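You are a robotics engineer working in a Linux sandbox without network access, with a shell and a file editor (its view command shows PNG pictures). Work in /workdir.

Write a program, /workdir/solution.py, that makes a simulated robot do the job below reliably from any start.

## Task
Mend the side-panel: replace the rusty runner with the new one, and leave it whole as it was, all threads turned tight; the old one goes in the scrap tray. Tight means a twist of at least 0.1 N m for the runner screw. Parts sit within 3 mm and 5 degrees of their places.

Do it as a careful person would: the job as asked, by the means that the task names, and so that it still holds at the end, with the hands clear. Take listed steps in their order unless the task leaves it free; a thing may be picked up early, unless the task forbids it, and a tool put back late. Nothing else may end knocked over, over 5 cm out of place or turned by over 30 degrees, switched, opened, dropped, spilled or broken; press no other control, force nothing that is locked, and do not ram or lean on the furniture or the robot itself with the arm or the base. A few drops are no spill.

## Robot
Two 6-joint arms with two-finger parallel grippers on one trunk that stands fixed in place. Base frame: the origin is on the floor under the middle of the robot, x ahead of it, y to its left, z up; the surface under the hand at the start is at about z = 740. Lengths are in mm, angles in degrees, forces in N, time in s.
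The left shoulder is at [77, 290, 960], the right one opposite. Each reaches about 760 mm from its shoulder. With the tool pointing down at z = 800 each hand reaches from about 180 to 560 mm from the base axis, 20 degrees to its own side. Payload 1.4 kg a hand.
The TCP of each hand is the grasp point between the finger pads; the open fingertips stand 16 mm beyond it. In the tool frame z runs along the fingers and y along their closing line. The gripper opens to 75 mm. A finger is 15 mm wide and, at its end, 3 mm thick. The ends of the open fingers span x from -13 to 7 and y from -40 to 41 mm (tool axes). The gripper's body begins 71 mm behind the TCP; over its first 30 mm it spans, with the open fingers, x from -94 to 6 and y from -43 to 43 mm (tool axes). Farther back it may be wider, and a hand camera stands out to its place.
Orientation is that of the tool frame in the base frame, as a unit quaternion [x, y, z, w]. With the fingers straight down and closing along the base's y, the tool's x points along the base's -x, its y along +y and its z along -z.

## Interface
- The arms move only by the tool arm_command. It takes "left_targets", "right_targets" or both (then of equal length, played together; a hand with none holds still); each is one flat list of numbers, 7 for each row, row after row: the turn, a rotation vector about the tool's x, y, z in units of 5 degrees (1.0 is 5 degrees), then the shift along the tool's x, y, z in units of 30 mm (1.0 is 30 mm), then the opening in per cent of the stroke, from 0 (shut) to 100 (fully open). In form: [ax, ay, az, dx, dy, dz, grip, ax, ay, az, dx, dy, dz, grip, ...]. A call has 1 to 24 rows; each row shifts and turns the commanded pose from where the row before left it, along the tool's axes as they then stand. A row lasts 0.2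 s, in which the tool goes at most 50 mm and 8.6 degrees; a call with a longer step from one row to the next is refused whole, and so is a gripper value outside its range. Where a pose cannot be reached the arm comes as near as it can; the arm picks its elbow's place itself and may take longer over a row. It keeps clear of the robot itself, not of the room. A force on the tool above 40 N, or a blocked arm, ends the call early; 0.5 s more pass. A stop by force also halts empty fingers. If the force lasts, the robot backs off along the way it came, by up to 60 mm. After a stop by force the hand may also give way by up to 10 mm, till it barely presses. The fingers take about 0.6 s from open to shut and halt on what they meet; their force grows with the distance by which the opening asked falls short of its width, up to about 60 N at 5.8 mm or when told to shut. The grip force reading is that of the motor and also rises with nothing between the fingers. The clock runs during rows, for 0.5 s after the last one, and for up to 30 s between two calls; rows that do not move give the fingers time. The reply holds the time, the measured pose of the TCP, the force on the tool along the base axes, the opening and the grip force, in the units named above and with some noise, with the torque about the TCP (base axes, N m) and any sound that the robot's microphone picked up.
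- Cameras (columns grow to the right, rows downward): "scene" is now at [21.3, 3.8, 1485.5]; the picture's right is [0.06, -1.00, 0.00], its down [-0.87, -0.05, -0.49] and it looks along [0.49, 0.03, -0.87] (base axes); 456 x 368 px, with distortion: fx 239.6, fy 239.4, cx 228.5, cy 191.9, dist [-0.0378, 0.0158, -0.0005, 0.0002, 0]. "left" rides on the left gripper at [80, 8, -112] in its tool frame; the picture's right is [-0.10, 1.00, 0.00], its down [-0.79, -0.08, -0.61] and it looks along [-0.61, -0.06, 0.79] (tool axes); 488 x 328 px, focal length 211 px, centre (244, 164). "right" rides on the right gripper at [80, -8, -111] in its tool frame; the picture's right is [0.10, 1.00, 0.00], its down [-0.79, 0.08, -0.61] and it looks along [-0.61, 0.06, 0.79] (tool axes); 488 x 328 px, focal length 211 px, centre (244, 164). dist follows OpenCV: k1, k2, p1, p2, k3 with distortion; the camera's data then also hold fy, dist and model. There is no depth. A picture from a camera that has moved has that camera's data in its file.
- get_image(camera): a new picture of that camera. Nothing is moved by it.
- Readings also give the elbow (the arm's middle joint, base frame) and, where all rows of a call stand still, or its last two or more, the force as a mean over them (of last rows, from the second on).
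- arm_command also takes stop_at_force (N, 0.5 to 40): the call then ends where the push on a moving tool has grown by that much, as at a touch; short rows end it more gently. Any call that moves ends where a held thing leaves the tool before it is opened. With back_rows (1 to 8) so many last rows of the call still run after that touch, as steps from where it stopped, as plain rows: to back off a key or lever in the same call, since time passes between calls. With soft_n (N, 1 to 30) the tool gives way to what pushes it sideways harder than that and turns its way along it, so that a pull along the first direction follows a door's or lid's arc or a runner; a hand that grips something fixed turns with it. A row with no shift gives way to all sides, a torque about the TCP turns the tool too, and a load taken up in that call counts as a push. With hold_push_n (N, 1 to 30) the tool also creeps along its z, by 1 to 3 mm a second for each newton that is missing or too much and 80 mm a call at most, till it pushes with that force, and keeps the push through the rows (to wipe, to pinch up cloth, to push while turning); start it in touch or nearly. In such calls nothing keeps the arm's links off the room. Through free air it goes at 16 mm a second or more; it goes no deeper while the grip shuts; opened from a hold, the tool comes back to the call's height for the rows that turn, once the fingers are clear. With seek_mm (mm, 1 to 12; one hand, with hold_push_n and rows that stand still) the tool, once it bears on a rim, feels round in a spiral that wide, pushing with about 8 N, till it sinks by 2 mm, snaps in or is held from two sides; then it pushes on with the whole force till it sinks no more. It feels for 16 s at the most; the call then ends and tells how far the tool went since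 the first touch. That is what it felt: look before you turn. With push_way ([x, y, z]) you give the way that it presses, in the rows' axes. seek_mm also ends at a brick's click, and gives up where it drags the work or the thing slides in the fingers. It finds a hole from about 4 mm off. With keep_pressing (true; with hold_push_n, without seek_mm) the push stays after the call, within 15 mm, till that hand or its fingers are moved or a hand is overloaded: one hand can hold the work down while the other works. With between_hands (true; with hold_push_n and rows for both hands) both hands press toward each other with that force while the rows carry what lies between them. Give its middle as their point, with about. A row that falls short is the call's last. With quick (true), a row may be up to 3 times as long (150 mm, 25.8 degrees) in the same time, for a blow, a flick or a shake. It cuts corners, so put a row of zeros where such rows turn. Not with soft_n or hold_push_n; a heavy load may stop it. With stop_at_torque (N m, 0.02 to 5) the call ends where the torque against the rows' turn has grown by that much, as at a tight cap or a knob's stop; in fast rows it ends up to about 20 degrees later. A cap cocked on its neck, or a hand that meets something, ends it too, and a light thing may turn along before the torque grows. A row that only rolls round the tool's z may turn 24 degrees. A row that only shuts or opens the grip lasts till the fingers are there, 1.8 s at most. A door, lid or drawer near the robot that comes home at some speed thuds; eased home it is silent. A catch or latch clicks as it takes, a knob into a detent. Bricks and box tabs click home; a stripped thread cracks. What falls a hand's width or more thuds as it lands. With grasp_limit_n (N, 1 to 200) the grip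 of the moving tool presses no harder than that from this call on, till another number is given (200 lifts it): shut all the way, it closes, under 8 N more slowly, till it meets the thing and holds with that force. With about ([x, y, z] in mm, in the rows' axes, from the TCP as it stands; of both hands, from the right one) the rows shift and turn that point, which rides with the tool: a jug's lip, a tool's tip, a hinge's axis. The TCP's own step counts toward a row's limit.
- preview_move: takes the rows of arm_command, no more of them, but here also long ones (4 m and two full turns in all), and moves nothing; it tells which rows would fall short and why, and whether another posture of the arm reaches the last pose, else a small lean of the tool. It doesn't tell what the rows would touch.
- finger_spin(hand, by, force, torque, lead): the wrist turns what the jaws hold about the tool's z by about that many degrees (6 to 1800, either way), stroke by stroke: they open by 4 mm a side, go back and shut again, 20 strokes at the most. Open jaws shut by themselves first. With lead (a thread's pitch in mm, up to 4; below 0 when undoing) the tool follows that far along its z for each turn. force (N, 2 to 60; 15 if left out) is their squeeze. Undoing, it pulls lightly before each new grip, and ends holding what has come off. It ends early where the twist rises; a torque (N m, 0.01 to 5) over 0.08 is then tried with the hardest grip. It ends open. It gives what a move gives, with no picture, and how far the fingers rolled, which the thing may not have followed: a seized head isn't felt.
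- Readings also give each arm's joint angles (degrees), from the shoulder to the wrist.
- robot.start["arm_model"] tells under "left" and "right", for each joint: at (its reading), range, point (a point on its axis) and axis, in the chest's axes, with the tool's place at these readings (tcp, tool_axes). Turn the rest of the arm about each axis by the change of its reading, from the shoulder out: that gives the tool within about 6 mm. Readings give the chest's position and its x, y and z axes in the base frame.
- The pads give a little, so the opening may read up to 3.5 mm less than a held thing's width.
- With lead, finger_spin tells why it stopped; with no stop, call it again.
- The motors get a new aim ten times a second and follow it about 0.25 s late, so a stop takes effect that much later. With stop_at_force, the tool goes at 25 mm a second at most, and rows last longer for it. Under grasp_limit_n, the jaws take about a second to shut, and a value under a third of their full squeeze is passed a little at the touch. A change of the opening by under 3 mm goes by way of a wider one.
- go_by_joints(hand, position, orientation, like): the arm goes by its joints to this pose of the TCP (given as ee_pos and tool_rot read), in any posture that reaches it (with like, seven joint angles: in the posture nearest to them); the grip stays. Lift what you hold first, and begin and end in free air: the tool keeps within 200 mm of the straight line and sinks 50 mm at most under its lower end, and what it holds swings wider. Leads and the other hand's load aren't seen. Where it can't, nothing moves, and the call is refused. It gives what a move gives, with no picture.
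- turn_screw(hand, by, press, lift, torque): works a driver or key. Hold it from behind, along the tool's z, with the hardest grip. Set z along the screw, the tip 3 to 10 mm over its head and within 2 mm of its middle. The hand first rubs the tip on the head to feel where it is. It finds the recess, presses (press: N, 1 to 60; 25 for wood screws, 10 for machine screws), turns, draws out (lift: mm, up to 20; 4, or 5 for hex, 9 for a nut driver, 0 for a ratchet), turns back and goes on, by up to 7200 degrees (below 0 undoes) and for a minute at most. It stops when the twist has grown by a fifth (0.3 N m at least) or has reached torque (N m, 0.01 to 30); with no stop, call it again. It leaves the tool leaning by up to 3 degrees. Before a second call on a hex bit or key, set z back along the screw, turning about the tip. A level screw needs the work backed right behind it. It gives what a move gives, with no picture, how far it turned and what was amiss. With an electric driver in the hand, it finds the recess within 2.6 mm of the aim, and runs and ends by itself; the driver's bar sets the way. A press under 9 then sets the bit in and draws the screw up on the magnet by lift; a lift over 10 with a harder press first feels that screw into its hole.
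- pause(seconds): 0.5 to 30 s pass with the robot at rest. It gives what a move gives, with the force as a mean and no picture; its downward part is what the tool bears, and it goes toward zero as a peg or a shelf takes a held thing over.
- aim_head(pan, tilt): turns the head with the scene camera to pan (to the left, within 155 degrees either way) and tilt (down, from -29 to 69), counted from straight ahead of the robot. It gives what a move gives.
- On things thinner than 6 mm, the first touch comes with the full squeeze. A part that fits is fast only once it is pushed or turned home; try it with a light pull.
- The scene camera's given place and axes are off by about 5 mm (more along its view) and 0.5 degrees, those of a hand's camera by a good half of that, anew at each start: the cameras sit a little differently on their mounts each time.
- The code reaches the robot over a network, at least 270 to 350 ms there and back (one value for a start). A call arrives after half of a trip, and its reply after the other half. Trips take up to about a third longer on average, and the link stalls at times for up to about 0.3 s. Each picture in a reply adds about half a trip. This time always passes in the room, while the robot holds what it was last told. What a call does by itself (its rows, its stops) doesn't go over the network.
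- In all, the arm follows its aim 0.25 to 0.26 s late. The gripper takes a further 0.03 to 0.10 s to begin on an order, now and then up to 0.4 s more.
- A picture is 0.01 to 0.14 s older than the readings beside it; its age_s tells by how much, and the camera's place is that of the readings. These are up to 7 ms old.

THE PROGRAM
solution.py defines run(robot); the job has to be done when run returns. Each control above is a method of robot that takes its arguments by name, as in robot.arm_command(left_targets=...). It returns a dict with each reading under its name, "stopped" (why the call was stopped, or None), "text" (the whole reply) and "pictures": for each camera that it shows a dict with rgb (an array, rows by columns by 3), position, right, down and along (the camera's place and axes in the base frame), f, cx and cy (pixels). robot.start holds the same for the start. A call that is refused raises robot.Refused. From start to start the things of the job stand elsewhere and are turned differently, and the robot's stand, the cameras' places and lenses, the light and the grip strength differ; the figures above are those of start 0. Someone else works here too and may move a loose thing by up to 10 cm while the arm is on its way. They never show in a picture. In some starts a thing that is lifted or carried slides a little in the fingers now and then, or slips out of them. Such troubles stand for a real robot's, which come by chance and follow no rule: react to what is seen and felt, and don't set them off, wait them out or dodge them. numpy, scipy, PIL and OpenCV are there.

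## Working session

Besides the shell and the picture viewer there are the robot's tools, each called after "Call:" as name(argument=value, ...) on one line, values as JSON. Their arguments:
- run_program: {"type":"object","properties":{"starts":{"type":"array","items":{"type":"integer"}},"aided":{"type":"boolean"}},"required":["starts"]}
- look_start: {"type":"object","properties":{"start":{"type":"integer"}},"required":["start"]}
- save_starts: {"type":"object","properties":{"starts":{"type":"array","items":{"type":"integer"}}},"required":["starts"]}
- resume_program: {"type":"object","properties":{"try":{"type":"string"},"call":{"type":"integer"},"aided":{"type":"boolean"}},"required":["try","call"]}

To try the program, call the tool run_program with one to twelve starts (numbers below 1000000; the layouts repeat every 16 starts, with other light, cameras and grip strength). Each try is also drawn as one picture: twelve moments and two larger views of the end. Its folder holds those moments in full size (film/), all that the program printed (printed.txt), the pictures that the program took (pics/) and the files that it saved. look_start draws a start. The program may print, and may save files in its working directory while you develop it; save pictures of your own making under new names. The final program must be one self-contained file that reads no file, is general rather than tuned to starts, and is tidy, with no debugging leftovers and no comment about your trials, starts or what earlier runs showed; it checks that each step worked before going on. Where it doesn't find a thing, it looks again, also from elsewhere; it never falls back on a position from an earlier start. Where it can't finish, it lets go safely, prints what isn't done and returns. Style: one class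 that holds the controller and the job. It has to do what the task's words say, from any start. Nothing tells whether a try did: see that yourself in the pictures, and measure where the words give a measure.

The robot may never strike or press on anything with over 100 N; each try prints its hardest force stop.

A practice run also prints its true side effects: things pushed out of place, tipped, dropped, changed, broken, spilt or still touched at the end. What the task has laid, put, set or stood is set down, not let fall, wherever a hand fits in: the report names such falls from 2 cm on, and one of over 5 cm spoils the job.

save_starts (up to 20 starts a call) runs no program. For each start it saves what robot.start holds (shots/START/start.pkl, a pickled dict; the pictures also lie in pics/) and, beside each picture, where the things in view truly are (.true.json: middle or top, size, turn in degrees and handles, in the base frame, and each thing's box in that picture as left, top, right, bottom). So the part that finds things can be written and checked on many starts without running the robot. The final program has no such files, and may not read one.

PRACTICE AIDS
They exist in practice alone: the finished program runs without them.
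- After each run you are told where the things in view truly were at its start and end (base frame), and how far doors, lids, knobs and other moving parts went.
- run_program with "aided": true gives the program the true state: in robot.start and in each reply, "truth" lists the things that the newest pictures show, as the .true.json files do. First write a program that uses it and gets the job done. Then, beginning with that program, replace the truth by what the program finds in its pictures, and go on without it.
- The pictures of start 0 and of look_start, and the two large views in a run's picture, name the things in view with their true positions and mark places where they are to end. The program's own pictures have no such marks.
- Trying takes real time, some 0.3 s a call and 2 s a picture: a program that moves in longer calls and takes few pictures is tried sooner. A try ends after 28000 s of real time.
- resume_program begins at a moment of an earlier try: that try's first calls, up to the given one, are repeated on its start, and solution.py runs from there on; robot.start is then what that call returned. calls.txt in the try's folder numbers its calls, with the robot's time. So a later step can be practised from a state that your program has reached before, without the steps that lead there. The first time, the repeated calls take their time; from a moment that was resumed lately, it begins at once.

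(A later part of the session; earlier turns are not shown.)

```bash
cd /workdir; cat src/c_vision.py src/d_move.py
```

```text
    # ------------------------------------------------------------------ pictures

    @staticmethod
    def project(view, camera, points):
        seen = (np.asarray(points, float) - camera[:3, 3]) @ camera[:3, :3]
        return seen[..., :2] / np.maximum(seen[..., 2:], 1) * view["f"] + view["centre"]

    @staticmethod
    def sample(image, pixels):
        pixels = np.float32(pixels - 0.5)
        return cv2.remap(image, pixels[..., 0], pixels[..., 1], cv2.INTER_LINEAR)

    @staticmethod
    def slopes(view, blur):
        """Slopes of brightness and warmth, scaled so that a step reads about its height."""
        if blur not in view["slopes"]:
            free = np.float32(~view["mask"])[..., None]
            looks = cv2.GaussianBlur(view["looks"] * free, (0, 0), blur)
            looks /= cv2.GaussianBlur(free, (0, 0), blur)[..., None] + 1e-4
            both = [cv2.Sobel(looks, cv2.CV_32F, k, 1 - k, ksize=1) for k in (1, 0)]
            inner = cv2.erode(free, np.ones((3, 3)), borderValue=0)[..., None]
            view["slopes"][blur] = np.dstack(both) * inner * np.float32(1.25 * np.hypot(blur, 0.9))
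        return view["slopes"][blur]

    @staticmethod
    def cast(body, eye, targets):
        """Where rays first meet a body (1 is at the target), and how it looks there."""
        rays = targets - eye + 1e-9
        low, high = ((body["boxes"][:, None, k:k + 3] - eye) / rays for k in (0, 3))
        enter = np.minimum(low, high)
        reach = np.where((enter.max(2) < np.maximum(low, high).min(2)) & (enter.max(2) > 0), enter.max(2), np.inf)
        first, each = reach.argmin(0), np.arange(len(rays))
        looks = body["boxes"][first, 6:] - np.outer(enter[first, each].argmax(1) < 2, (0.45, 0))
        reach = reach[first, each]
        return reach, np.where(np.isfinite(reach)[:, None], looks, body["ground"])

    def edges(self, view, body, camera):
        """The edge points that should show, their normals in the picture and their contrast."""
        eye, points, along = camera[:3, 3], body["points"], body["along"]
        depth = (points - eye) @ camera[:3, 2]
        across = np.cross(along, points - eye)
        across *= (1.2 * depth / view["f"] / np.linalg.norm(across, axis=1))[:, None]
        sides = np.array([self.cast(body, eye, points + across * side)[1] for side in (1, -1)])
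        sides = np.nan_to_num(np.where(np.isnan(sides) & (sides[::-1] > -0.8), sides[::-1], sides))
        contrast = sides[0] - sides[1]
        contrast = np.where(body["contrast"].any(1)[:, None], body["contrast"], contrast)
        size = np.linalg.norm(contrast, axis=1)
        keep = (size > 0.2) & (depth > 30) & ((1 - self.cast(body, eye, points)[0]) * depth < 0.3)
        points, along, across = points[keep], along[keep], across[keep]
        pixels = self.project(view, camera, points)
        normals = (self.project(view, camera, points + along) - pixels) @ [[0, 1], [-1, 0]]
        normals *= np.sign(((self.project(view, camera, points + across) - pixels) * normals).sum(1))[:, None]
        normals /= np.linalg.norm(normals, axis=1)[:, None] + 1e-9
        return points, normals, contrast[keep] / size[keep, None]

    @staticmethod
    def strength(slopes, normals, contrast, either):
        """From 0 to 1: how well the slopes agree with an edge of this direction and contrast."""
        dx, dy = (slopes[..., k] * contrast[..., 0] + slopes[..., k + 1] * contrast[..., 1] for k in (0, 2))
        step = dx * normals[..., 0] + dy * normals[..., 1]
        step = np.abs(step) if either else step
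        return step, np.maximum(step - np.abs(dx * normals[..., 1] - dy * normals[..., 0]), 0)

    def pixel_rates(self, view, camera, points, normals):
        """Pixels that each edge point moves along its normal for each unit of a nudge of the camera."""
        seen = (points - camera[:3, 3]) @ camera[:3, :3]
        depth = seen[:, 2:]
        rate = np.c_[normals / depth, -(normals * seen[:, :2]).sum(1)[:, None] / depth ** 2] @ camera[:3, :3].T
        return -view["f"] * np.c_[rate, np.radians(np.cross(points, rate))]

    def in_sight(self, view, pixels):
        return self.sample(view["clear"], pixels[None])[0] > 0.99

    def search(self, view, body, camera, spread, count=500):
        """Coarse to fine random search for the nudges of the camera under which the body fits best."""
        points, normals, contrast = self.edges(view, body, camera)
        values, axes = np.linalg.eigh(spread)
        root = axes * np.sqrt(np.maximum(values, 0))
        near = np.all(np.abs(self.project(view, camera, points) - view["centre"]) < view["centre"] + 20, axis=1)
        if near.sum() < 20:
            return [np.zeros(6)]
        pick = self.random.permutation(np.flatnonzero(near))[:300]
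        points, normals, contrast = points[pick], normals[pick], contrast[pick]
        width = np.sqrt(((self.pixel_rates(view, camera, points, normals) @ root) ** 2).sum(1).mean())
        best, scale = np.zeros((1, 6)), 1.4
        while True:
            tries = np.r_[best, best[self.random.integers(len(best), size=count)]
                          + scale * self.random.normal(size=(count, 6))]
            steps = tries @ root.T
            turns = Rotation.from_rotvec(steps[:, 3:], degrees=True).as_matrix()
            pixels = self.project(view, camera, (points - steps[:, None, :3]) @ turns)
            blur = 2.0 ** np.clip(round(np.log2(width * scale / 3)), 0, 3)
            fit = self.strength(self.sample(self.slopes(view, blur), pixels), normals, contrast, body["either"])[1]
            score = (fit / (fit + 0.15)).sum(1) - 0.5 * (tries ** 2).sum(1)
            best = tries[np.argsort(-score)[:25]]
            if width * scale < 1.2:
                return best[[0, 3, 12]] @ root.T
            scale *= 0.68

    def refine(self, view, body, camera, spread, step):
        """Draws the edges onto the picture: the nudge, its spread, and the points that fit and show."""
        slopes, know = self.slopes(view, 0.7), np.linalg.inv(spread + 1e-6 * np.eye(6))
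        for reach in (3.5, 2.5, 2, 1.5, 1.5):
            moved = nudge(step) @ camera
            points, normals, contrast = self.edges(view, body, moved)
            pixels = self.project(view, moved, points)
            shown = self.in_sight(view, pixels) if len(points) else np.zeros(0, bool)
            if shown.sum() < 15:
                return step, spread, 0.0, 1
            points, normals, contrast, pixels = (a[shown] for a in (points, normals, contrast, pixels))
            offsets, each = np.arange(-reach - 1, reach + 1.1, 0.5), np.arange(len(points))
            rise, fit = self.strength(self.sample(slopes, pixels[:, None] + offsets[:, None] * normals[:, None]),
                                      normals[:, None], contrast[:, None], body["either"])
            peak = (rise[:, 2:-2] >= rise[:, 1:-3]) & (rise[:, 2:-2] > rise[:, 3:-1])
            fit = peak * (fit / (fit + 0.08))[:, 2:-2]
            at = (fit * np.exp(-(offsets[2:-2] / reach) ** 2)).argmax(1)
            around = at[:, None] + np.arange(5)
            hump = np.maximum(rise[each[:, None], around] - 0.6 * rise[each, at + 2][:, None], 0) + 1e-9
            miss, fit = (hump * offsets[around]).sum(1) / hump.sum(1), fit[each, at]
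            rates, change = self.pixel_rates(view, moved, points, normals), np.zeros(6)
            for _ in range(4):
                left = miss - rates @ change
                weight = 1.5 * fit ** 2 / (1 + (left / (0.3 * reach + 0.2)) ** 2) ** 2
                sure = rates.T @ (rates * weight[:, None]) + know
                change = np.linalg.solve(sure, rates.T @ (weight * miss) - know @ step)
            step = apart(nudge(change) @ nudge(step))
        return step, np.linalg.inv(sure), (fit * np.exp(-(left / 0.9) ** 2)).sum(), len(points)

    def fit(self, view, body, camera, spread):
        """Fits a body, from a camera pose in the body's frame that is known within this spread."""
        fits = [self.refine(view, body, camera, spread, step) for step in self.search(view, body, camera, spread)]
        return max(fits, key=lambda found: found[2])

    def locate(self, view, body, guess, spread):
        """A body's pose in the jig's frame from a guess at it, or None if it isn't seen there."""
        camera = inv(guess) @ view["camera"]
        step, _, good, shown = self.fit(view, body, camera, spread)
        self.fit_score = good, shown
        return view["camera"] @ inv(nudge(step) @ camera) if good > max(20, 0.35 * shown) else None

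    @staticmethod
    def prepare_looks(rgb):
        colour = np.float32(rgb) + 25
        return np.dstack([np.log(colour.mean(2)), np.log(colour[..., 0] / colour[..., 2])])

    def prepare(self, picture):
        rgb = picture["rgb"]
        if "dist" in picture:
            lens = np.array([[picture["f"], 0, picture["cx"] - 0.5], [0, picture["fy"], picture["cy"] - 0.5], [0, 0, 1]])
            plain = lens.copy()
            plain[1, 1] = picture["f"]
            rgb = cv2.undistort(rgb, lens, np.asarray(picture["dist"], float), None, plain)
        axes = Rotation.from_matrix(np.array([picture[k] for k in ("right", "down", "along")], float).T)
        view = {"rgb": rgb, "f": picture["f"], "centre": np.array([picture["cx"], picture["cy"]]),
                "looks": self.prepare_looks(rgb), "given": frame(axes.as_matrix(), picture["position"])}
        return self.masked(view, [])

    def masked(self, view, solids, margin=4):
        """The view less the outlines of these solids, each a set of corners in the camera's frame."""
        mask = np.uint8(view.get("mask", np.zeros(view["rgb"].shape[:2])))
        for corners in solids:
            if corners[:, 2].min() < 10:
                continue
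            outline = cv2.convexHull(np.int32(self.project(view, np.eye(4), corners)))
            cv2.fillConvexPoly(mask, outline, 1)
            cv2.polylines(mask, [outline], True, 1, 2 * margin + 1)
        clear = cv2.erode(np.float32(mask == 0), np.ones((7, 7)), borderValue=0)
        return {**view, "mask": mask > 0, "clear": clear, "slopes": {}}

    @staticmethod
    def hand_solids(gap):
        """The fingers and the gripper's body, in the tool's frame."""
        fingers = [(FINGER[k:k + 2].reshape(-1, 3) + (0, gap / 2, 0)) * (1, side, 1) for k in (0, 1) for side in (-1, 1)]
        return fingers + [list(product((-75, 8), (-52, 52), (-60, -100)))]
    # ------------------------------------------------------------------ moving

    def call(self, name, **arguments):
        reply = getattr(self.robot, name)(**arguments)
        self.now.update(reply)
        return reply

    def look(self, hand):
        return self.take_in(hand, self.call("get_image", camera=hand)["pictures"][hand])

    def send(self, hand, path, **options):
        """Plays one row for each (pose as read, opening in mm); longer steps are split. Tells why it stopped."""
        rows, aims, aim, scale = [], [], self.aim[hand], 3 if options.get("quick") else 1
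        for pose, gap in path:
            step = apart(inv(aim) @ pose)
            count = int(np.ceil(max(np.linalg.norm(step[:3]) / 48, np.linalg.norm(step[3:]) / 8.4, 1e-3) / scale))
            for k in range(count):
                shift = spin(-step[3:] * k / count) @ step[:3] / count
                rows.append([*step[3:] / count / 5, *shift / 30, min(100.0, gap / 0.75)])
                aims.append(aim @ nudge(step * (k + 1) / count))
            aim = pose
        self.aim[hand], self.grip[hand] = path[-1]
        for first in range(0, len(rows), 24):
            numbers = [float(number) for row in rows[first:first + 24] for number in row]
            reply = self.call("arm_command", **{hand + "_targets": numbers}, **options)
            short = next((text for name, text in reply.items() if "out of reach" in name), None)
            if reply["stopped"]:
                self.aim[hand] = self.reading(hand)
            elif short:                 # the row that falls short is the call's last
                self.aim[hand] = aims[first + int(re.findall(r"row (\d+)", short)[-1]) - 1]
            if hand in self.laden and (self.gap(hand) < 2 or "left the tool" in str(reply["stopped"])):
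                self.laden.remove(hand)
                raise Slipped(f"the {hand} hand lost what it carried")
            if reply["stopped"] or short:
                return reply["stopped"] or short
        return None

    def follow(self, hand, poses, gap=None, lag=0, **options):
        """Sets the grip, then plays a row for each pose in the jig's frame, allowing for a lag of the joints."""
        angles, path = self.joints(hand), [] if gap is None else [(self.aim[hand], gap)]
        for pose in poses:
            angles = self.angles_for(hand, pose, angles)[0]
            path.append((self.forward(hand, angles - lag)[0], self.grip[hand] if gap is None else gap))
        return self.send(hand, path, **options)

    def squeeze(self, hand, gap):
        return self.send(hand, [(self.aim[hand], gap)])

    def release(self, hand, gap, heights):
        """Opens the fingers where they are, and rises by these heights."""
        self.laden.discard(hand)
        self.held.pop(hand, None)
        self.follow(hand, [], gap, grasp_limit_n=200)
        self.follow(hand, [raised(self.tool(hand), height) for height in heights])

    def bearing(self, hand, place):
        """The direction from the shoulder to a place in the jig's frame."""
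        x, y, _ = place - carry(inv(self.jig(self.state)), self.chain[hand]["shoulder"])
        return np.degrees(np.arctan2(y, x))

    def posture(self, hand, pose):
        """Joint angles for a pose, and how many degrees they keep from where the arm is not to be trusted."""
        side, bearing = (1 if hand == "right" else -1), self.bearing(hand, pose[:3, 3])
        guess = np.array([side * (bearing + self.state[3]), 30, 80, 50, 90, side * wrap(bearing - yaw_of(pose) - 180)])
        angles, miss = self.angles_for(hand, pose, guess)
        low, high = self.chain[hand]["range"].T
        return angles, min(*(angles - low - 4), *(high - angles - 4), angles[2] - 42) - miss

    def room(self, pose, balls):
        """How far balls (x, y, z, radius) that ride with a pose keep from the electric driver and its block."""
        if self.driver is None:
            return np.inf
        points = carry(pose, balls[:, :3])
        width = np.where(points[:, 2] - balls[:, 3] < 75, 65, 25)
        return (np.linalg.norm(points[:, :2] - self.driver, axis=1) - balls[:, 3] - width).min()

    def ground(self, points, margin):
        """The height of what is on the jig under these points, or within a margin beside them."""
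        heads = [box(-5, 5, -5, 5, 0, out + 4.6, STEEL, hole) for hole, out in self.screws.items()]
        boxes, x, y = np.array(JIG_BOXES + self.on_panel + heads), points[..., :1], points[..., 1:2]
        left, front, right, back = (boxes[:, (0, 1, 3, 4)] + (-margin, -margin, margin, margin)).T
        return np.where((x > left) & (x < right) & (y > front) & (y < back), boxes[:, 5], -1).max(-1)

    def clearance(self, pose, gap, margin):
        """How high the hand keeps over the jig and over what may lie on the table."""
        edges = np.linspace((FINGER[0], FINGER[1]), (FINGER[1], FINGER[2]), 9).reshape(-1, 4, 3) + (0, gap / 2, 0)
        edges = np.linspace(edges, np.roll(edges, 1, axis=1), 4, endpoint=False).reshape(-1, 3)
        fingers, body = carry(pose, np.r_[edges, edges * (1, -1, 1)]), carry(pose, HAND_CORNERS)
        return min((fingers[:, 2] - self.ground(fingers, margin)).min(),
                   (body[:, 2] - np.maximum(self.ground(body, 30), 28) - 6).min())

    def ease(self, hand, poses):
        """The least margin, of the joints in degrees or of the hand from the driver in mm, at these poses."""
        return min(min(self.posture(hand, pose)[1], self.room(pose, HAND_BALLS)) for pose in poses)

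    def route(self, hand, angles, poses):
        """Joint angles, a row apart, that lead evenly through the poses; the shoulder makes up for any dip."""
        steps = []
        for pose in poses:
            goal = self.posture(hand, pose)[0]
            way = [self.forward(hand, between)[0] for between in np.linspace(angles, goal, 7)]
            moves = np.array([apart(inv(one) @ other) for one, other in zip(way, way[1:])])
            rows = 6 * max(np.linalg.norm(moves[:, :3], axis=1).max() / 46, np.linalg.norm(moves[:, 3:], axis=1).max() / 8)
            heights = np.linspace(carry(way[0], CORNER)[2], carry(way[-1], CORNER)[2], int(rows) + 2)
            for between, height in zip(np.linspace(angles, goal, len(heights))[1:], heights[1:]):
                pose, rates = self.forward(hand, between)
                between[1] += max(0, height - 3 - carry(pose, CORNER)[2]) / min(rates[2, 1], -2)
                steps.append(between)
            angles = goal
        return steps

    def travel(self, hand, poses, gap=None):
        gap = self.grip[hand] if gap is None else gap
        steps = self.route(hand, self.joints(hand), poses)
        if self.send(hand, [(self.forward(hand, angles)[0], gap) for angles in steps]):
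            raise Failed(f"the {hand} arm was stopped on its way")

    def lifted(self, hand, height=CRUISE):
        """The tool's pose straight above where it is, with the fingertips at least this high."""
        pose = self.tool(hand)
        return raised(pose, max(0, height - carry(pose, CORNER)[2]))

    def park(self, hand):
        side = 1 if hand == "left" else -1
        rest = inv(self.jig(self.state)) @ frame(pointing(25 * side, 10), (230, 420 * side, TABLE_Z + 220))
        if np.linalg.norm(self.tool(hand)[:3, 3] - rest[:3, 3]) > 60:
            self.travel(hand, [self.lifted(hand, 110), rest])

    def go_over(self, hand, pose, gap=None):
        """Clears the other arm away and brings this one to cruising height over a pose."""
        self.park(HANDS[hand == "left"])
        over = raised(pose, max(0, CRUISE - carry(pose, CORNER)[2]))
        far = np.linalg.norm(over[:2, 3] - self.tool(hand)[:2, 3]) > 220
        self.travel(hand, [self.lifted(hand)] + [raised(over, 30)] * int(far) + [over], gap)

    def trailing(self, hand):
        """By how many degrees each joint is off its command."""
        angles = self.joints(hand)
        return angles - self.inverse(hand, self.aim[hand], angles)[0]

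    def approach(self, hand, pose, via=()):
        """Comes down to a pose with each joint turning its own way, so that friction always leaves the same lag."""
        start = self.joints(hand)
        steps = self.route(hand, start, via)
        goal = self.angles_for(hand, pose, steps[-1] if via else start)[0]
        rise = self.angles_for(hand, raised(pose, 30), goal)[0] - goal
        upward = np.where(self.forward(hand, goal)[1][2] < -1, -1, 1)
        swing = np.where(np.abs(rise) > 0.4, np.sign(rise), upward) * np.maximum(2.8 - np.abs(rise), 0)
        way = [(0, 22), (0.5, 34), (1, 36), (1, 34), (0.5, 28), (0, 19), (0, 11), (0, 5), (0, 0)][2 * bool(via):]
        steps += [self.angles_for(hand, raised(pose, height), goal)[0] + share * swing for share, height in way]
        if self.send(hand, [(self.forward(hand, angles - self.lag[hand])[0], self.grip[hand]) for angles in steps]):
            return
        if np.abs(self.trailing(hand)).max() > 6:       # the command is not what it was taken for
            self.aim[hand], self.lag[hand] = self.reading(hand), np.zeros(6)
        elif self.force(hand)[2] < 4:
            anew = np.abs(goal - self.rested[hand]).max() > 6
            self.lag[hand] = self.lag[hand] + (1 if anew else 0.6) * (self.trailing(hand) - self.lag[hand])
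            self.rested[hand] = goal
        else:
            self.lag[hand] = self.lag[hand] - rise / 6
        self.say("   lag", self.trailing(hand), apart(inv(pose) @ self.tool(hand)))

    def settle(self, hand, pose, points, tolerance, tries=5):
        """Hovers until these points of the tool are where this pose has them; tells by how much they miss."""
        for _ in range(tries):
            self.approach(hand, pose)
            miss = np.linalg.norm((carry(self.tool(hand), points) - carry(pose, points)) * (1, 1, 0.4), axis=-1).max()
            if miss < tolerance:
                break
        self.say("  settled", _ + 1, round(miss, 2))
        return miss

    def sink(self, hand, pose, depth, **options):
        """Goes on slowly downward from a pose that was settled at."""
        depths = np.linspace(0, depth, int(np.ceil(abs(depth) / 4)) + 1)[1:]
        return self.follow(hand, [raised(pose, -down) for down in depths], lag=self.lag[hand], **options)
```

```bash
cd /workdir; cat src/e_find.py src/f_screws.py
```

```text
    # ------------------------------------------------------------------ finding things

    def top_view(self, view, camera, height, yaw):
        """Cues from 0 to 1 on a level plane, in axes turned by yaw: rows run along x and columns along y."""
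        pixels = self.project(view, inv(flat(0, 0, height, yaw)) @ camera, GRID)
        colour = np.log(np.float32(self.sample(view["rgb"], pixels)) + 25)
        table = np.median(colour[70:-70:3, 70:-70:3], axis=(0, 1))
        red, green, blue = np.moveaxis(colour - table, 2, 0)
        light = cv2.GaussianBlur((red + green + blue) / 3, (0, 0), 0.6)
        across, along = np.abs(np.gradient(light))
        edge = np.maximum(across - along, 0)
        cues = {"warm": (red - blue) / 0.4, "red": (2 * red - 3 * green + blue) / 0.5 - 0.4, "dark": -light / 0.6,
                "light": light / 0.3 - 1, "blue": (blue - red) / 0.5 - 1, "edge": edge / (edge + 0.04)}
        return {name: np.float32(np.clip(cue, 0, 1)) for name, cue in cues.items()}

    def on_grid(self, mask, places):
        return self.sample(np.float32(mask), (places[..., 1::-1] - GRID[0, 0, :2]) / 4 + 0.5)

    def spot(self, view, camera, height, stencil, allowed, turn):
        """The level pose at which a stencil matches best, of those with their middle allowed, and its score."""
        axis, parts, best = np.arange(-248, 249, 4), [{} for _ in stencil], (None, -1)
        for kernels, terms in zip(parts, stencil):
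            for cue, x0, x1, y0, y1, weight in terms:
                patch = np.outer((axis >= x0) & (axis <= x1), (axis >= y0) & (axis <= y1))
                kernels[cue] = kernels.get(cue, 0) + np.float32(patch * weight / patch.sum())
        for yaw in range(0, turn, 4):
            cues, places = self.top_view(view, camera, height, yaw), carry(flat(0, 0, 0, yaw), GRID)
            score = self.on_grid(allowed, places)
            for kernels in parts:
                score *= np.maximum(sum(cv2.filter2D(cues[cue], -1, kernel) for cue, kernel in kernels.items()), 0)
            at = np.unravel_index(score.argmax(), score.shape)
            if score[at] > best[1]:
                best = flat(*places[at], yaw), score[at]
        return best

    def table_top(self, view, camera):
        """The part of the grid that is near and on the table: the plain ground round the jig, with its gaps filled."""
        cues = self.top_view(view, camera, 0, 0)
        labels = cv2.connectedComponents(np.uint8((cues["warm"] < 0.2) & (cues["dark"] < 0.6)), connectivity=4)[1]
        ground = labels == 1 + np.bincount(labels[115:-115, 90:-90].ravel())[1:].argmax()
        self.bare = np.float32(ground)
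        table = cv2.fillConvexPoly(np.zeros(ground.shape, np.uint8), cv2.convexHull(cv2.findNonZero(np.uint8(ground))), 1)
        shoulders = carry(camera @ inv(view["given"]), [self.chain[hand]["shoulder"] for hand in HANDS])
        near = np.linalg.norm(GRID[..., None, :2] - shoulders[:, :2], axis=3).min(2) < 720
        return (cv2.erode(table, np.ones((9, 9))) > 0) & near

    def scene(self, attempt=0):
        """A picture from the head with the arms out of the way; further attempts look from a little aside."""
        for hand in HANDS:
            self.park(hand)
        if attempt:
            pan, tilt = self.head
            self.call("aim_head", pan=pan + 12 * (-1) ** attempt, tilt=min(tilt, 64))
        return self.prepare(self.call("get_image", camera="scene")["pictures"]["scene"])

    def find_jig(self, view):
        """The scene camera's pose in the jig's frame, or None."""
        camera = inv(flat(450, 0, TABLE_Z)) @ view["given"]
        pose, score = self.spot(view, camera, 20, JIG_STENCIL, np.linalg.norm(GRID, axis=2) < 350, 360)
        if score < 0.6:
            return None
        step, _, good, shown = self.fit(view, self.fixture(), inv(pose) @ camera, spread_of(6, 6, 3, 0.3, 0.3, 2))
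        return nudge(step) @ inv(pose) @ camera if good > 0.4 * shown else None

    def survey(self):
        """Finds the jig, and the electric driver that stands tall beside it."""
        for attempt in range(3):
            view = self.scene(attempt)
            camera = self.find_jig(view)
            if camera is not None:
                jig = view["given"] @ inv(camera)
                self.state[:4] = jig[0, 3], jig[1, 3], 0, yaw_of(jig)
                self.from_base = inv(jig)
                driver, score = self.spot(view, camera, 172, DRIVER_STENCIL, self.table_top(view, camera), 1)
                self.driver = driver[:2, 3] if score > 0.2 else None
                return
        raise Failed("the panel's jig was not found")

    def find(self, name, height, stencil, within, turn, least):
        """The level pose of a loose thing within this distance of the jig, as the head sees it now."""
        for attempt in range(3):
            view = self.scene(attempt)
            camera = self.from_base @ view["given"]
            allowed = self.table_top(view, camera) & (np.linalg.norm(GRID, axis=2) < within)
            pose, score = self.spot(view, camera, height, stencil, allowed, turn)
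            self.say(name, score, apart(pose))
            if score > least:
                return pose
        raise Failed(f"the {name} was not found")

    def locate_runner(self, view, body, guess, spread):
        """As locate, and the runner's slots have to show dark where that pose has them."""
        pose = self.locate(view, body, guess, spread)
        if pose is None:
            self.say("no runner", self.fit_score)
            return None
        marks = carry(pose, [[(x, y, 1.3) for x in (0, -7, 7)] for y, _ in SLOTS])
        pixels = self.project(view, view["camera"], marks)
        light = self.sample(view["looks"], pixels)[self.in_sight(view, pixels[:, 0]), :, 0]
        darker = light[:, 1:].mean(1) - light[:, 0]
        self.say("runner", "%d/%d" % self.fit_score, darker, apart(inv(guess) @ pose))
        return pose if len(darker) and darker.mean() > 0.08 else None

    # ------------------------------------------------------------------ screws

    def pinching(self, hand, hole, lean, turn=0, out=0.0):
        """The pose with the fingertips on the surface, either side of a hole."""
        return placed(pointing(self.bearing(hand, hole) + turn, lean), pinch_point(lean, out), hole)

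    def plan_turning(self, hole):
        """The hand, its lean and the half stroke that turn the screw in a hole soonest."""
        for least, half, lean in product((8, 0), (100, 85, 70, 55, 40, 25), (14, 18, 23, 28)):
            margins = {hand: self.ease(hand, [self.pinching(hand, hole, lean, turn) for turn in (-half, 0, half)])
                       for hand in HANDS}
            if max(margins.values()) > least:
                return max(margins, key=margins.get), lean, half
        raise Failed("a screw is out of reach")

    def plan_carrying(self, holes):
        """The hand and the one lean with which it reaches all these holes; a held screw keeps its tilt."""
        plans = []
        for hand, lean in product(HANDS, range(14, 42, 3)):
            poses = [raised(self.pinching(hand, hole, lean), height) for hole in holes for height in (0, 45)]
            plans.append((min(self.ease(hand, poses), 14) - lean / 5, hand, lean))
        return max(plans)[1:]

    def straddle(self, hand, pose, point, height=0):
        """Brings the open fingers down on either side of a screw, onto the surface or to a height over it."""
        if np.linalg.norm(apart(inv(pose) @ self.tool(hand))) > 25:
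            self.go_over(hand, pose, 20)
        self.approach(hand, raised(pose, 22))
        self.look(hand)
        self.settle(hand, raised(pose, 13), point, 1.2)
        self.sink(hand, raised(pose, 13), 13 - height if height else 16)

    def has_screw(self, hand):
        return 8.2 < self.gap(hand) < 11.5

    def turn_screw(self, hole, way, turns):
        """Turns a screw with the fingertips, out (way 1) or in (-1), by so many turns; going in, till it resists."""
        hand, lean, half = self.plan_turning(hole)
        self.say("turning", hand, lean, half)
        turned, fix, ready, misses = 0.0, np.zeros(3), False, 0
        while misses < 6:
            out = self.screws[hole]
            point, first = pinch_point(lean, out), self.pinching(hand, hole, lean, -way * half, out)
            if not ready:
                self.straddle(hand, first, point)
            angle = min(2 * half, turns * 360 - turned + 15)
            stroke = [raised(self.pinching(hand, hole, lean, way * (turn - half), out), -6)
                      for turn in np.linspace(0, angle, int(angle / 25) + 2)]
            before = self.tool(hand)
            watch = {"stop_at_torque": 0.2} if way < 0 else {}
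            stopped = self.follow(hand, stroke[1:], 0, quick=True, **watch)
            done = wrap(way * yaw_of(self.tool(hand) @ inv(before)) - half) + half
            ready = self.has_screw(hand)
            if ready:
                turned += done
                self.screws[hole] = float(np.clip(out + way * done / 360, 0, TURNS))
            misses += not ready or done < 10
            self.say("stroke", round(turned), self.gap(hand), self.ft(hand)[0], self.screws_true(hole))
            if turned >= turns * 360 or (way < 0 and ready and stopped and (self.screws[hole] < 2 or done < 30)):
                self.squeeze(hand, 20)
                return
            back = stroke[:max(1, round(done / angle * (len(stroke) - 1)))][::-1]
            back = [flat(*fix * (k + 1) / len(back)) @ pose for k, pose in enumerate(back)]
            stopped = self.follow(hand, back, 20, quick=True)
            miss = carry(self.tool(hand), point) - hole
            fix[:2] -= 0.3 * np.clip(miss[:2], -5, 5)
            along = miss @ flat(0, 0, 0, yaw_of(first))[:3, 0]
            ready = ready and not stopped and miss[2] < 1.2 + self.screws[hole] / 2 and abs(along) < 4.5
            self.say("   back", miss, round(along, 1), fix, ready)
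        raise Failed("the fingers keep losing a screw's head")

    def nip(self, hole):
        """Turns a screw slowly inward; if it twice resists with more than the twist asked, gives it a last nip."""
        hand, lean, half = self.plan_turning(hole)

        def twist(angle, **watch):
            pose, middle = self.tool(hand), flat(*hole)
            turns = np.arange(5, angle + 1, 5)
            stopped = self.follow(hand, [middle @ flat(0, 0, -3, -turn) @ inv(middle) @ pose for turn in turns], **watch)
            self.say("  twist", yaw_of(self.tool(hand) @ inv(pose)), self.gap(hand), self.ft(hand)[1], self.screws_true(hole))
            return (stopped or self.now[hand + "_wrist_torque"][2] > 2 * TIGHT) and self.has_screw(hand)

        self.straddle(hand, self.pinching(hand, hole, lean, min(half, 50)), pinch_point(lean))
        self.squeeze(hand, 0)
        tight = twist(50, stop_at_torque=1.5 * TIGHT) and twist(30, stop_at_torque=1.5 * TIGHT)
        if tight:
            twist(20)
        self.squeeze(hand, 20)
        return tight

    def tighten_screw(self, hole):
        for _ in range(6):
            self.turn_screw(hole, -1, self.screws[hole] + 0.7)
            if self.nip(hole):
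                self.screws[hole] = 0.0
                return
        raise Failed("a screw does not come tight")

    def rehearse(self, hand, pose):
        """Tries with empty fingers how the arm comes to rest over a pose, so that a screw need not hang there long.

        Gives what is known of the arm in that posture, and how its lag changes when it rises.
        """
        self.go_over(hand, pose, 20)
        for height in (22, 14, 14):
            self.approach(hand, raised(pose, height))
            self.look(hand)
        known = self.state.copy(), self.spread.copy(), dict(self.seen_at), dict(self.rested), dict(self.lag)
        self.follow(hand, [raised(pose, height) for height in (24, 34, 44, 49)], lag=self.lag[hand])
        return known, self.trailing(hand) - self.lag[hand]

    def take_screw(self, hand, lean, hole, rising):
        """Draws a loose screw from its hole; gives the pose of its tip in the tool's frame, or None if it holds.

        The pull stays under the panel's weight; a screw that hangs on its last thread is turned meanwhile.
        """
        for _ in range(3):
            self.straddle(hand, self.pinching(hand, hole, lean), pinch_point(lean), 0.3)
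            self.squeeze(hand, 0)
            if self.has_screw(hand):
                break
            self.squeeze(hand, 20)
        else:
            del self.screws[hole]
            raise Slipped("a screw is not in its hole")
        self.look(hand)
        first, middle, height = self.tool(hand), flat(*hole, self.bearing(hand, hole)), 7
        self.say("pinch", carry(first, pinch_point(lean)) - hole, self.gap(hand), self.ft(hand)[0], self.screws_true(hole), rising)
        poses = [middle @ flat(0, 0, 0, turn) @ inv(middle) @ first for turn in (15, 30, 45, 60)]
        for pose in [first, first] + [pose for pose in poses if self.ease(hand, [pose]) > 0] + [None]:
            last = last if pose is None else pose
            self.follow(hand, [raised(last, height - 2), raised(last, height)], lag=self.lag[hand] + rising)
            pull = -self.force(hand)[2]
            self.say("pulled", height, (self.tool(hand) - first)[:3, 3], self.gap(hand), self.ft(hand)[0], self.screws_true(hole))
            if self.tool(hand)[2, 3] - first[2, 3] > 3.5 and pull < 3.4:
                self.laden.add(hand)
                return inv(first) @ raised(middle, self.screws.pop(hole) - SHANK)
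            height += np.clip(2 * (3.4 - pull), -3, 5)
        self.follow(hand, [raised(last, down) for down in np.arange(height, -4, -3)], lag=self.lag[hand])
        self.squeeze(hand, 20)
        return None

    def put_screw(self, hand, pose, tip, hole, pecks):
        """Feels the held screw into a hole, from just over the pose that has its tip there, and lets it go.

        Tells whether it was felt to go in.
        """
        surface, attempt = 0.4, 0
        for peck in range(pecks):
            angle, radius = 2.4 * attempt, 0.6 * np.sqrt(attempt)
            hover = flat(radius * np.cos(angle), radius * np.sin(angle), 7.6 + surface) @ pose
            if peck % 4 == 2:
                self.look(hand)
            for _ in range(2):
                if np.linalg.norm((carry(self.tool(hand), tip) - carry(hover, tip)) * (1, 1, 0.2)) > 0.9:
                    self.approach(hand, hover)
            before = carry(self.tool(hand), tip) - hole
            self.sink(hand, hover, 17)
            depth = carry(self.tool(hand), tip)[2] - hole[2]
            self.say("peck", attempt, before, carry(self.tool(hand), tip) - hole, self.gap(hand), self.ft(hand)[0], self.screws_true(hole))
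            went_in = depth < surface - 2.7
            if went_in or not self.has_screw(hand):
                break
            attempt += 1
            if depth > surface + 1.8:       # the screw has slid down in the fingers
                surface, attempt = depth, 0
        went_in = went_in and self.has_screw(hand)
        self.release(hand, 20, (10, 25))
        self.say("let go", self.screws_true(hole), self.true("runner"))
        return went_in

    def move_screw(self, source, target):
        """Takes a loose screw from the panel to the stand or back, and fetches it again if it falls."""
        spare = source if source in STAND_HOLES else target
        for _ in range(9):
            hand, lean = self.plan_carrying([source, target])
            self.say("move", hand, lean)
            known, rising = self.rehearse(hand, self.pinching(hand, target, lean))
            try:
                tip = self.take_screw(hand, lean, source, rising)
                if tip is None:
                    if source in PANEL_HOLES:
                        self.turn_screw(source, 1, 1)
                    continue
                self.state, self.spread, self.seen_at, self.rested, self.lag = known
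                pose = flat(*target, self.bearing(hand, target)) @ inv(tip)
                self.approach(hand, raised(pose, 8), [self.lifted(hand, 64), raised(pose, 64 - target[2])])
                if self.put_screw(hand, pose, tip[:3, 3], target, 16):
                    self.screws[target] = loose_in(target)
                    return
            except Slipped as slip:
                print(f"Looking for a screw: {slip}.")
            source = self.rescue(carry(self.tool(hand), PAD), spare)
            if source == target:
                return
        raise Failed("a screw could not be taken from its hole to the next")
```

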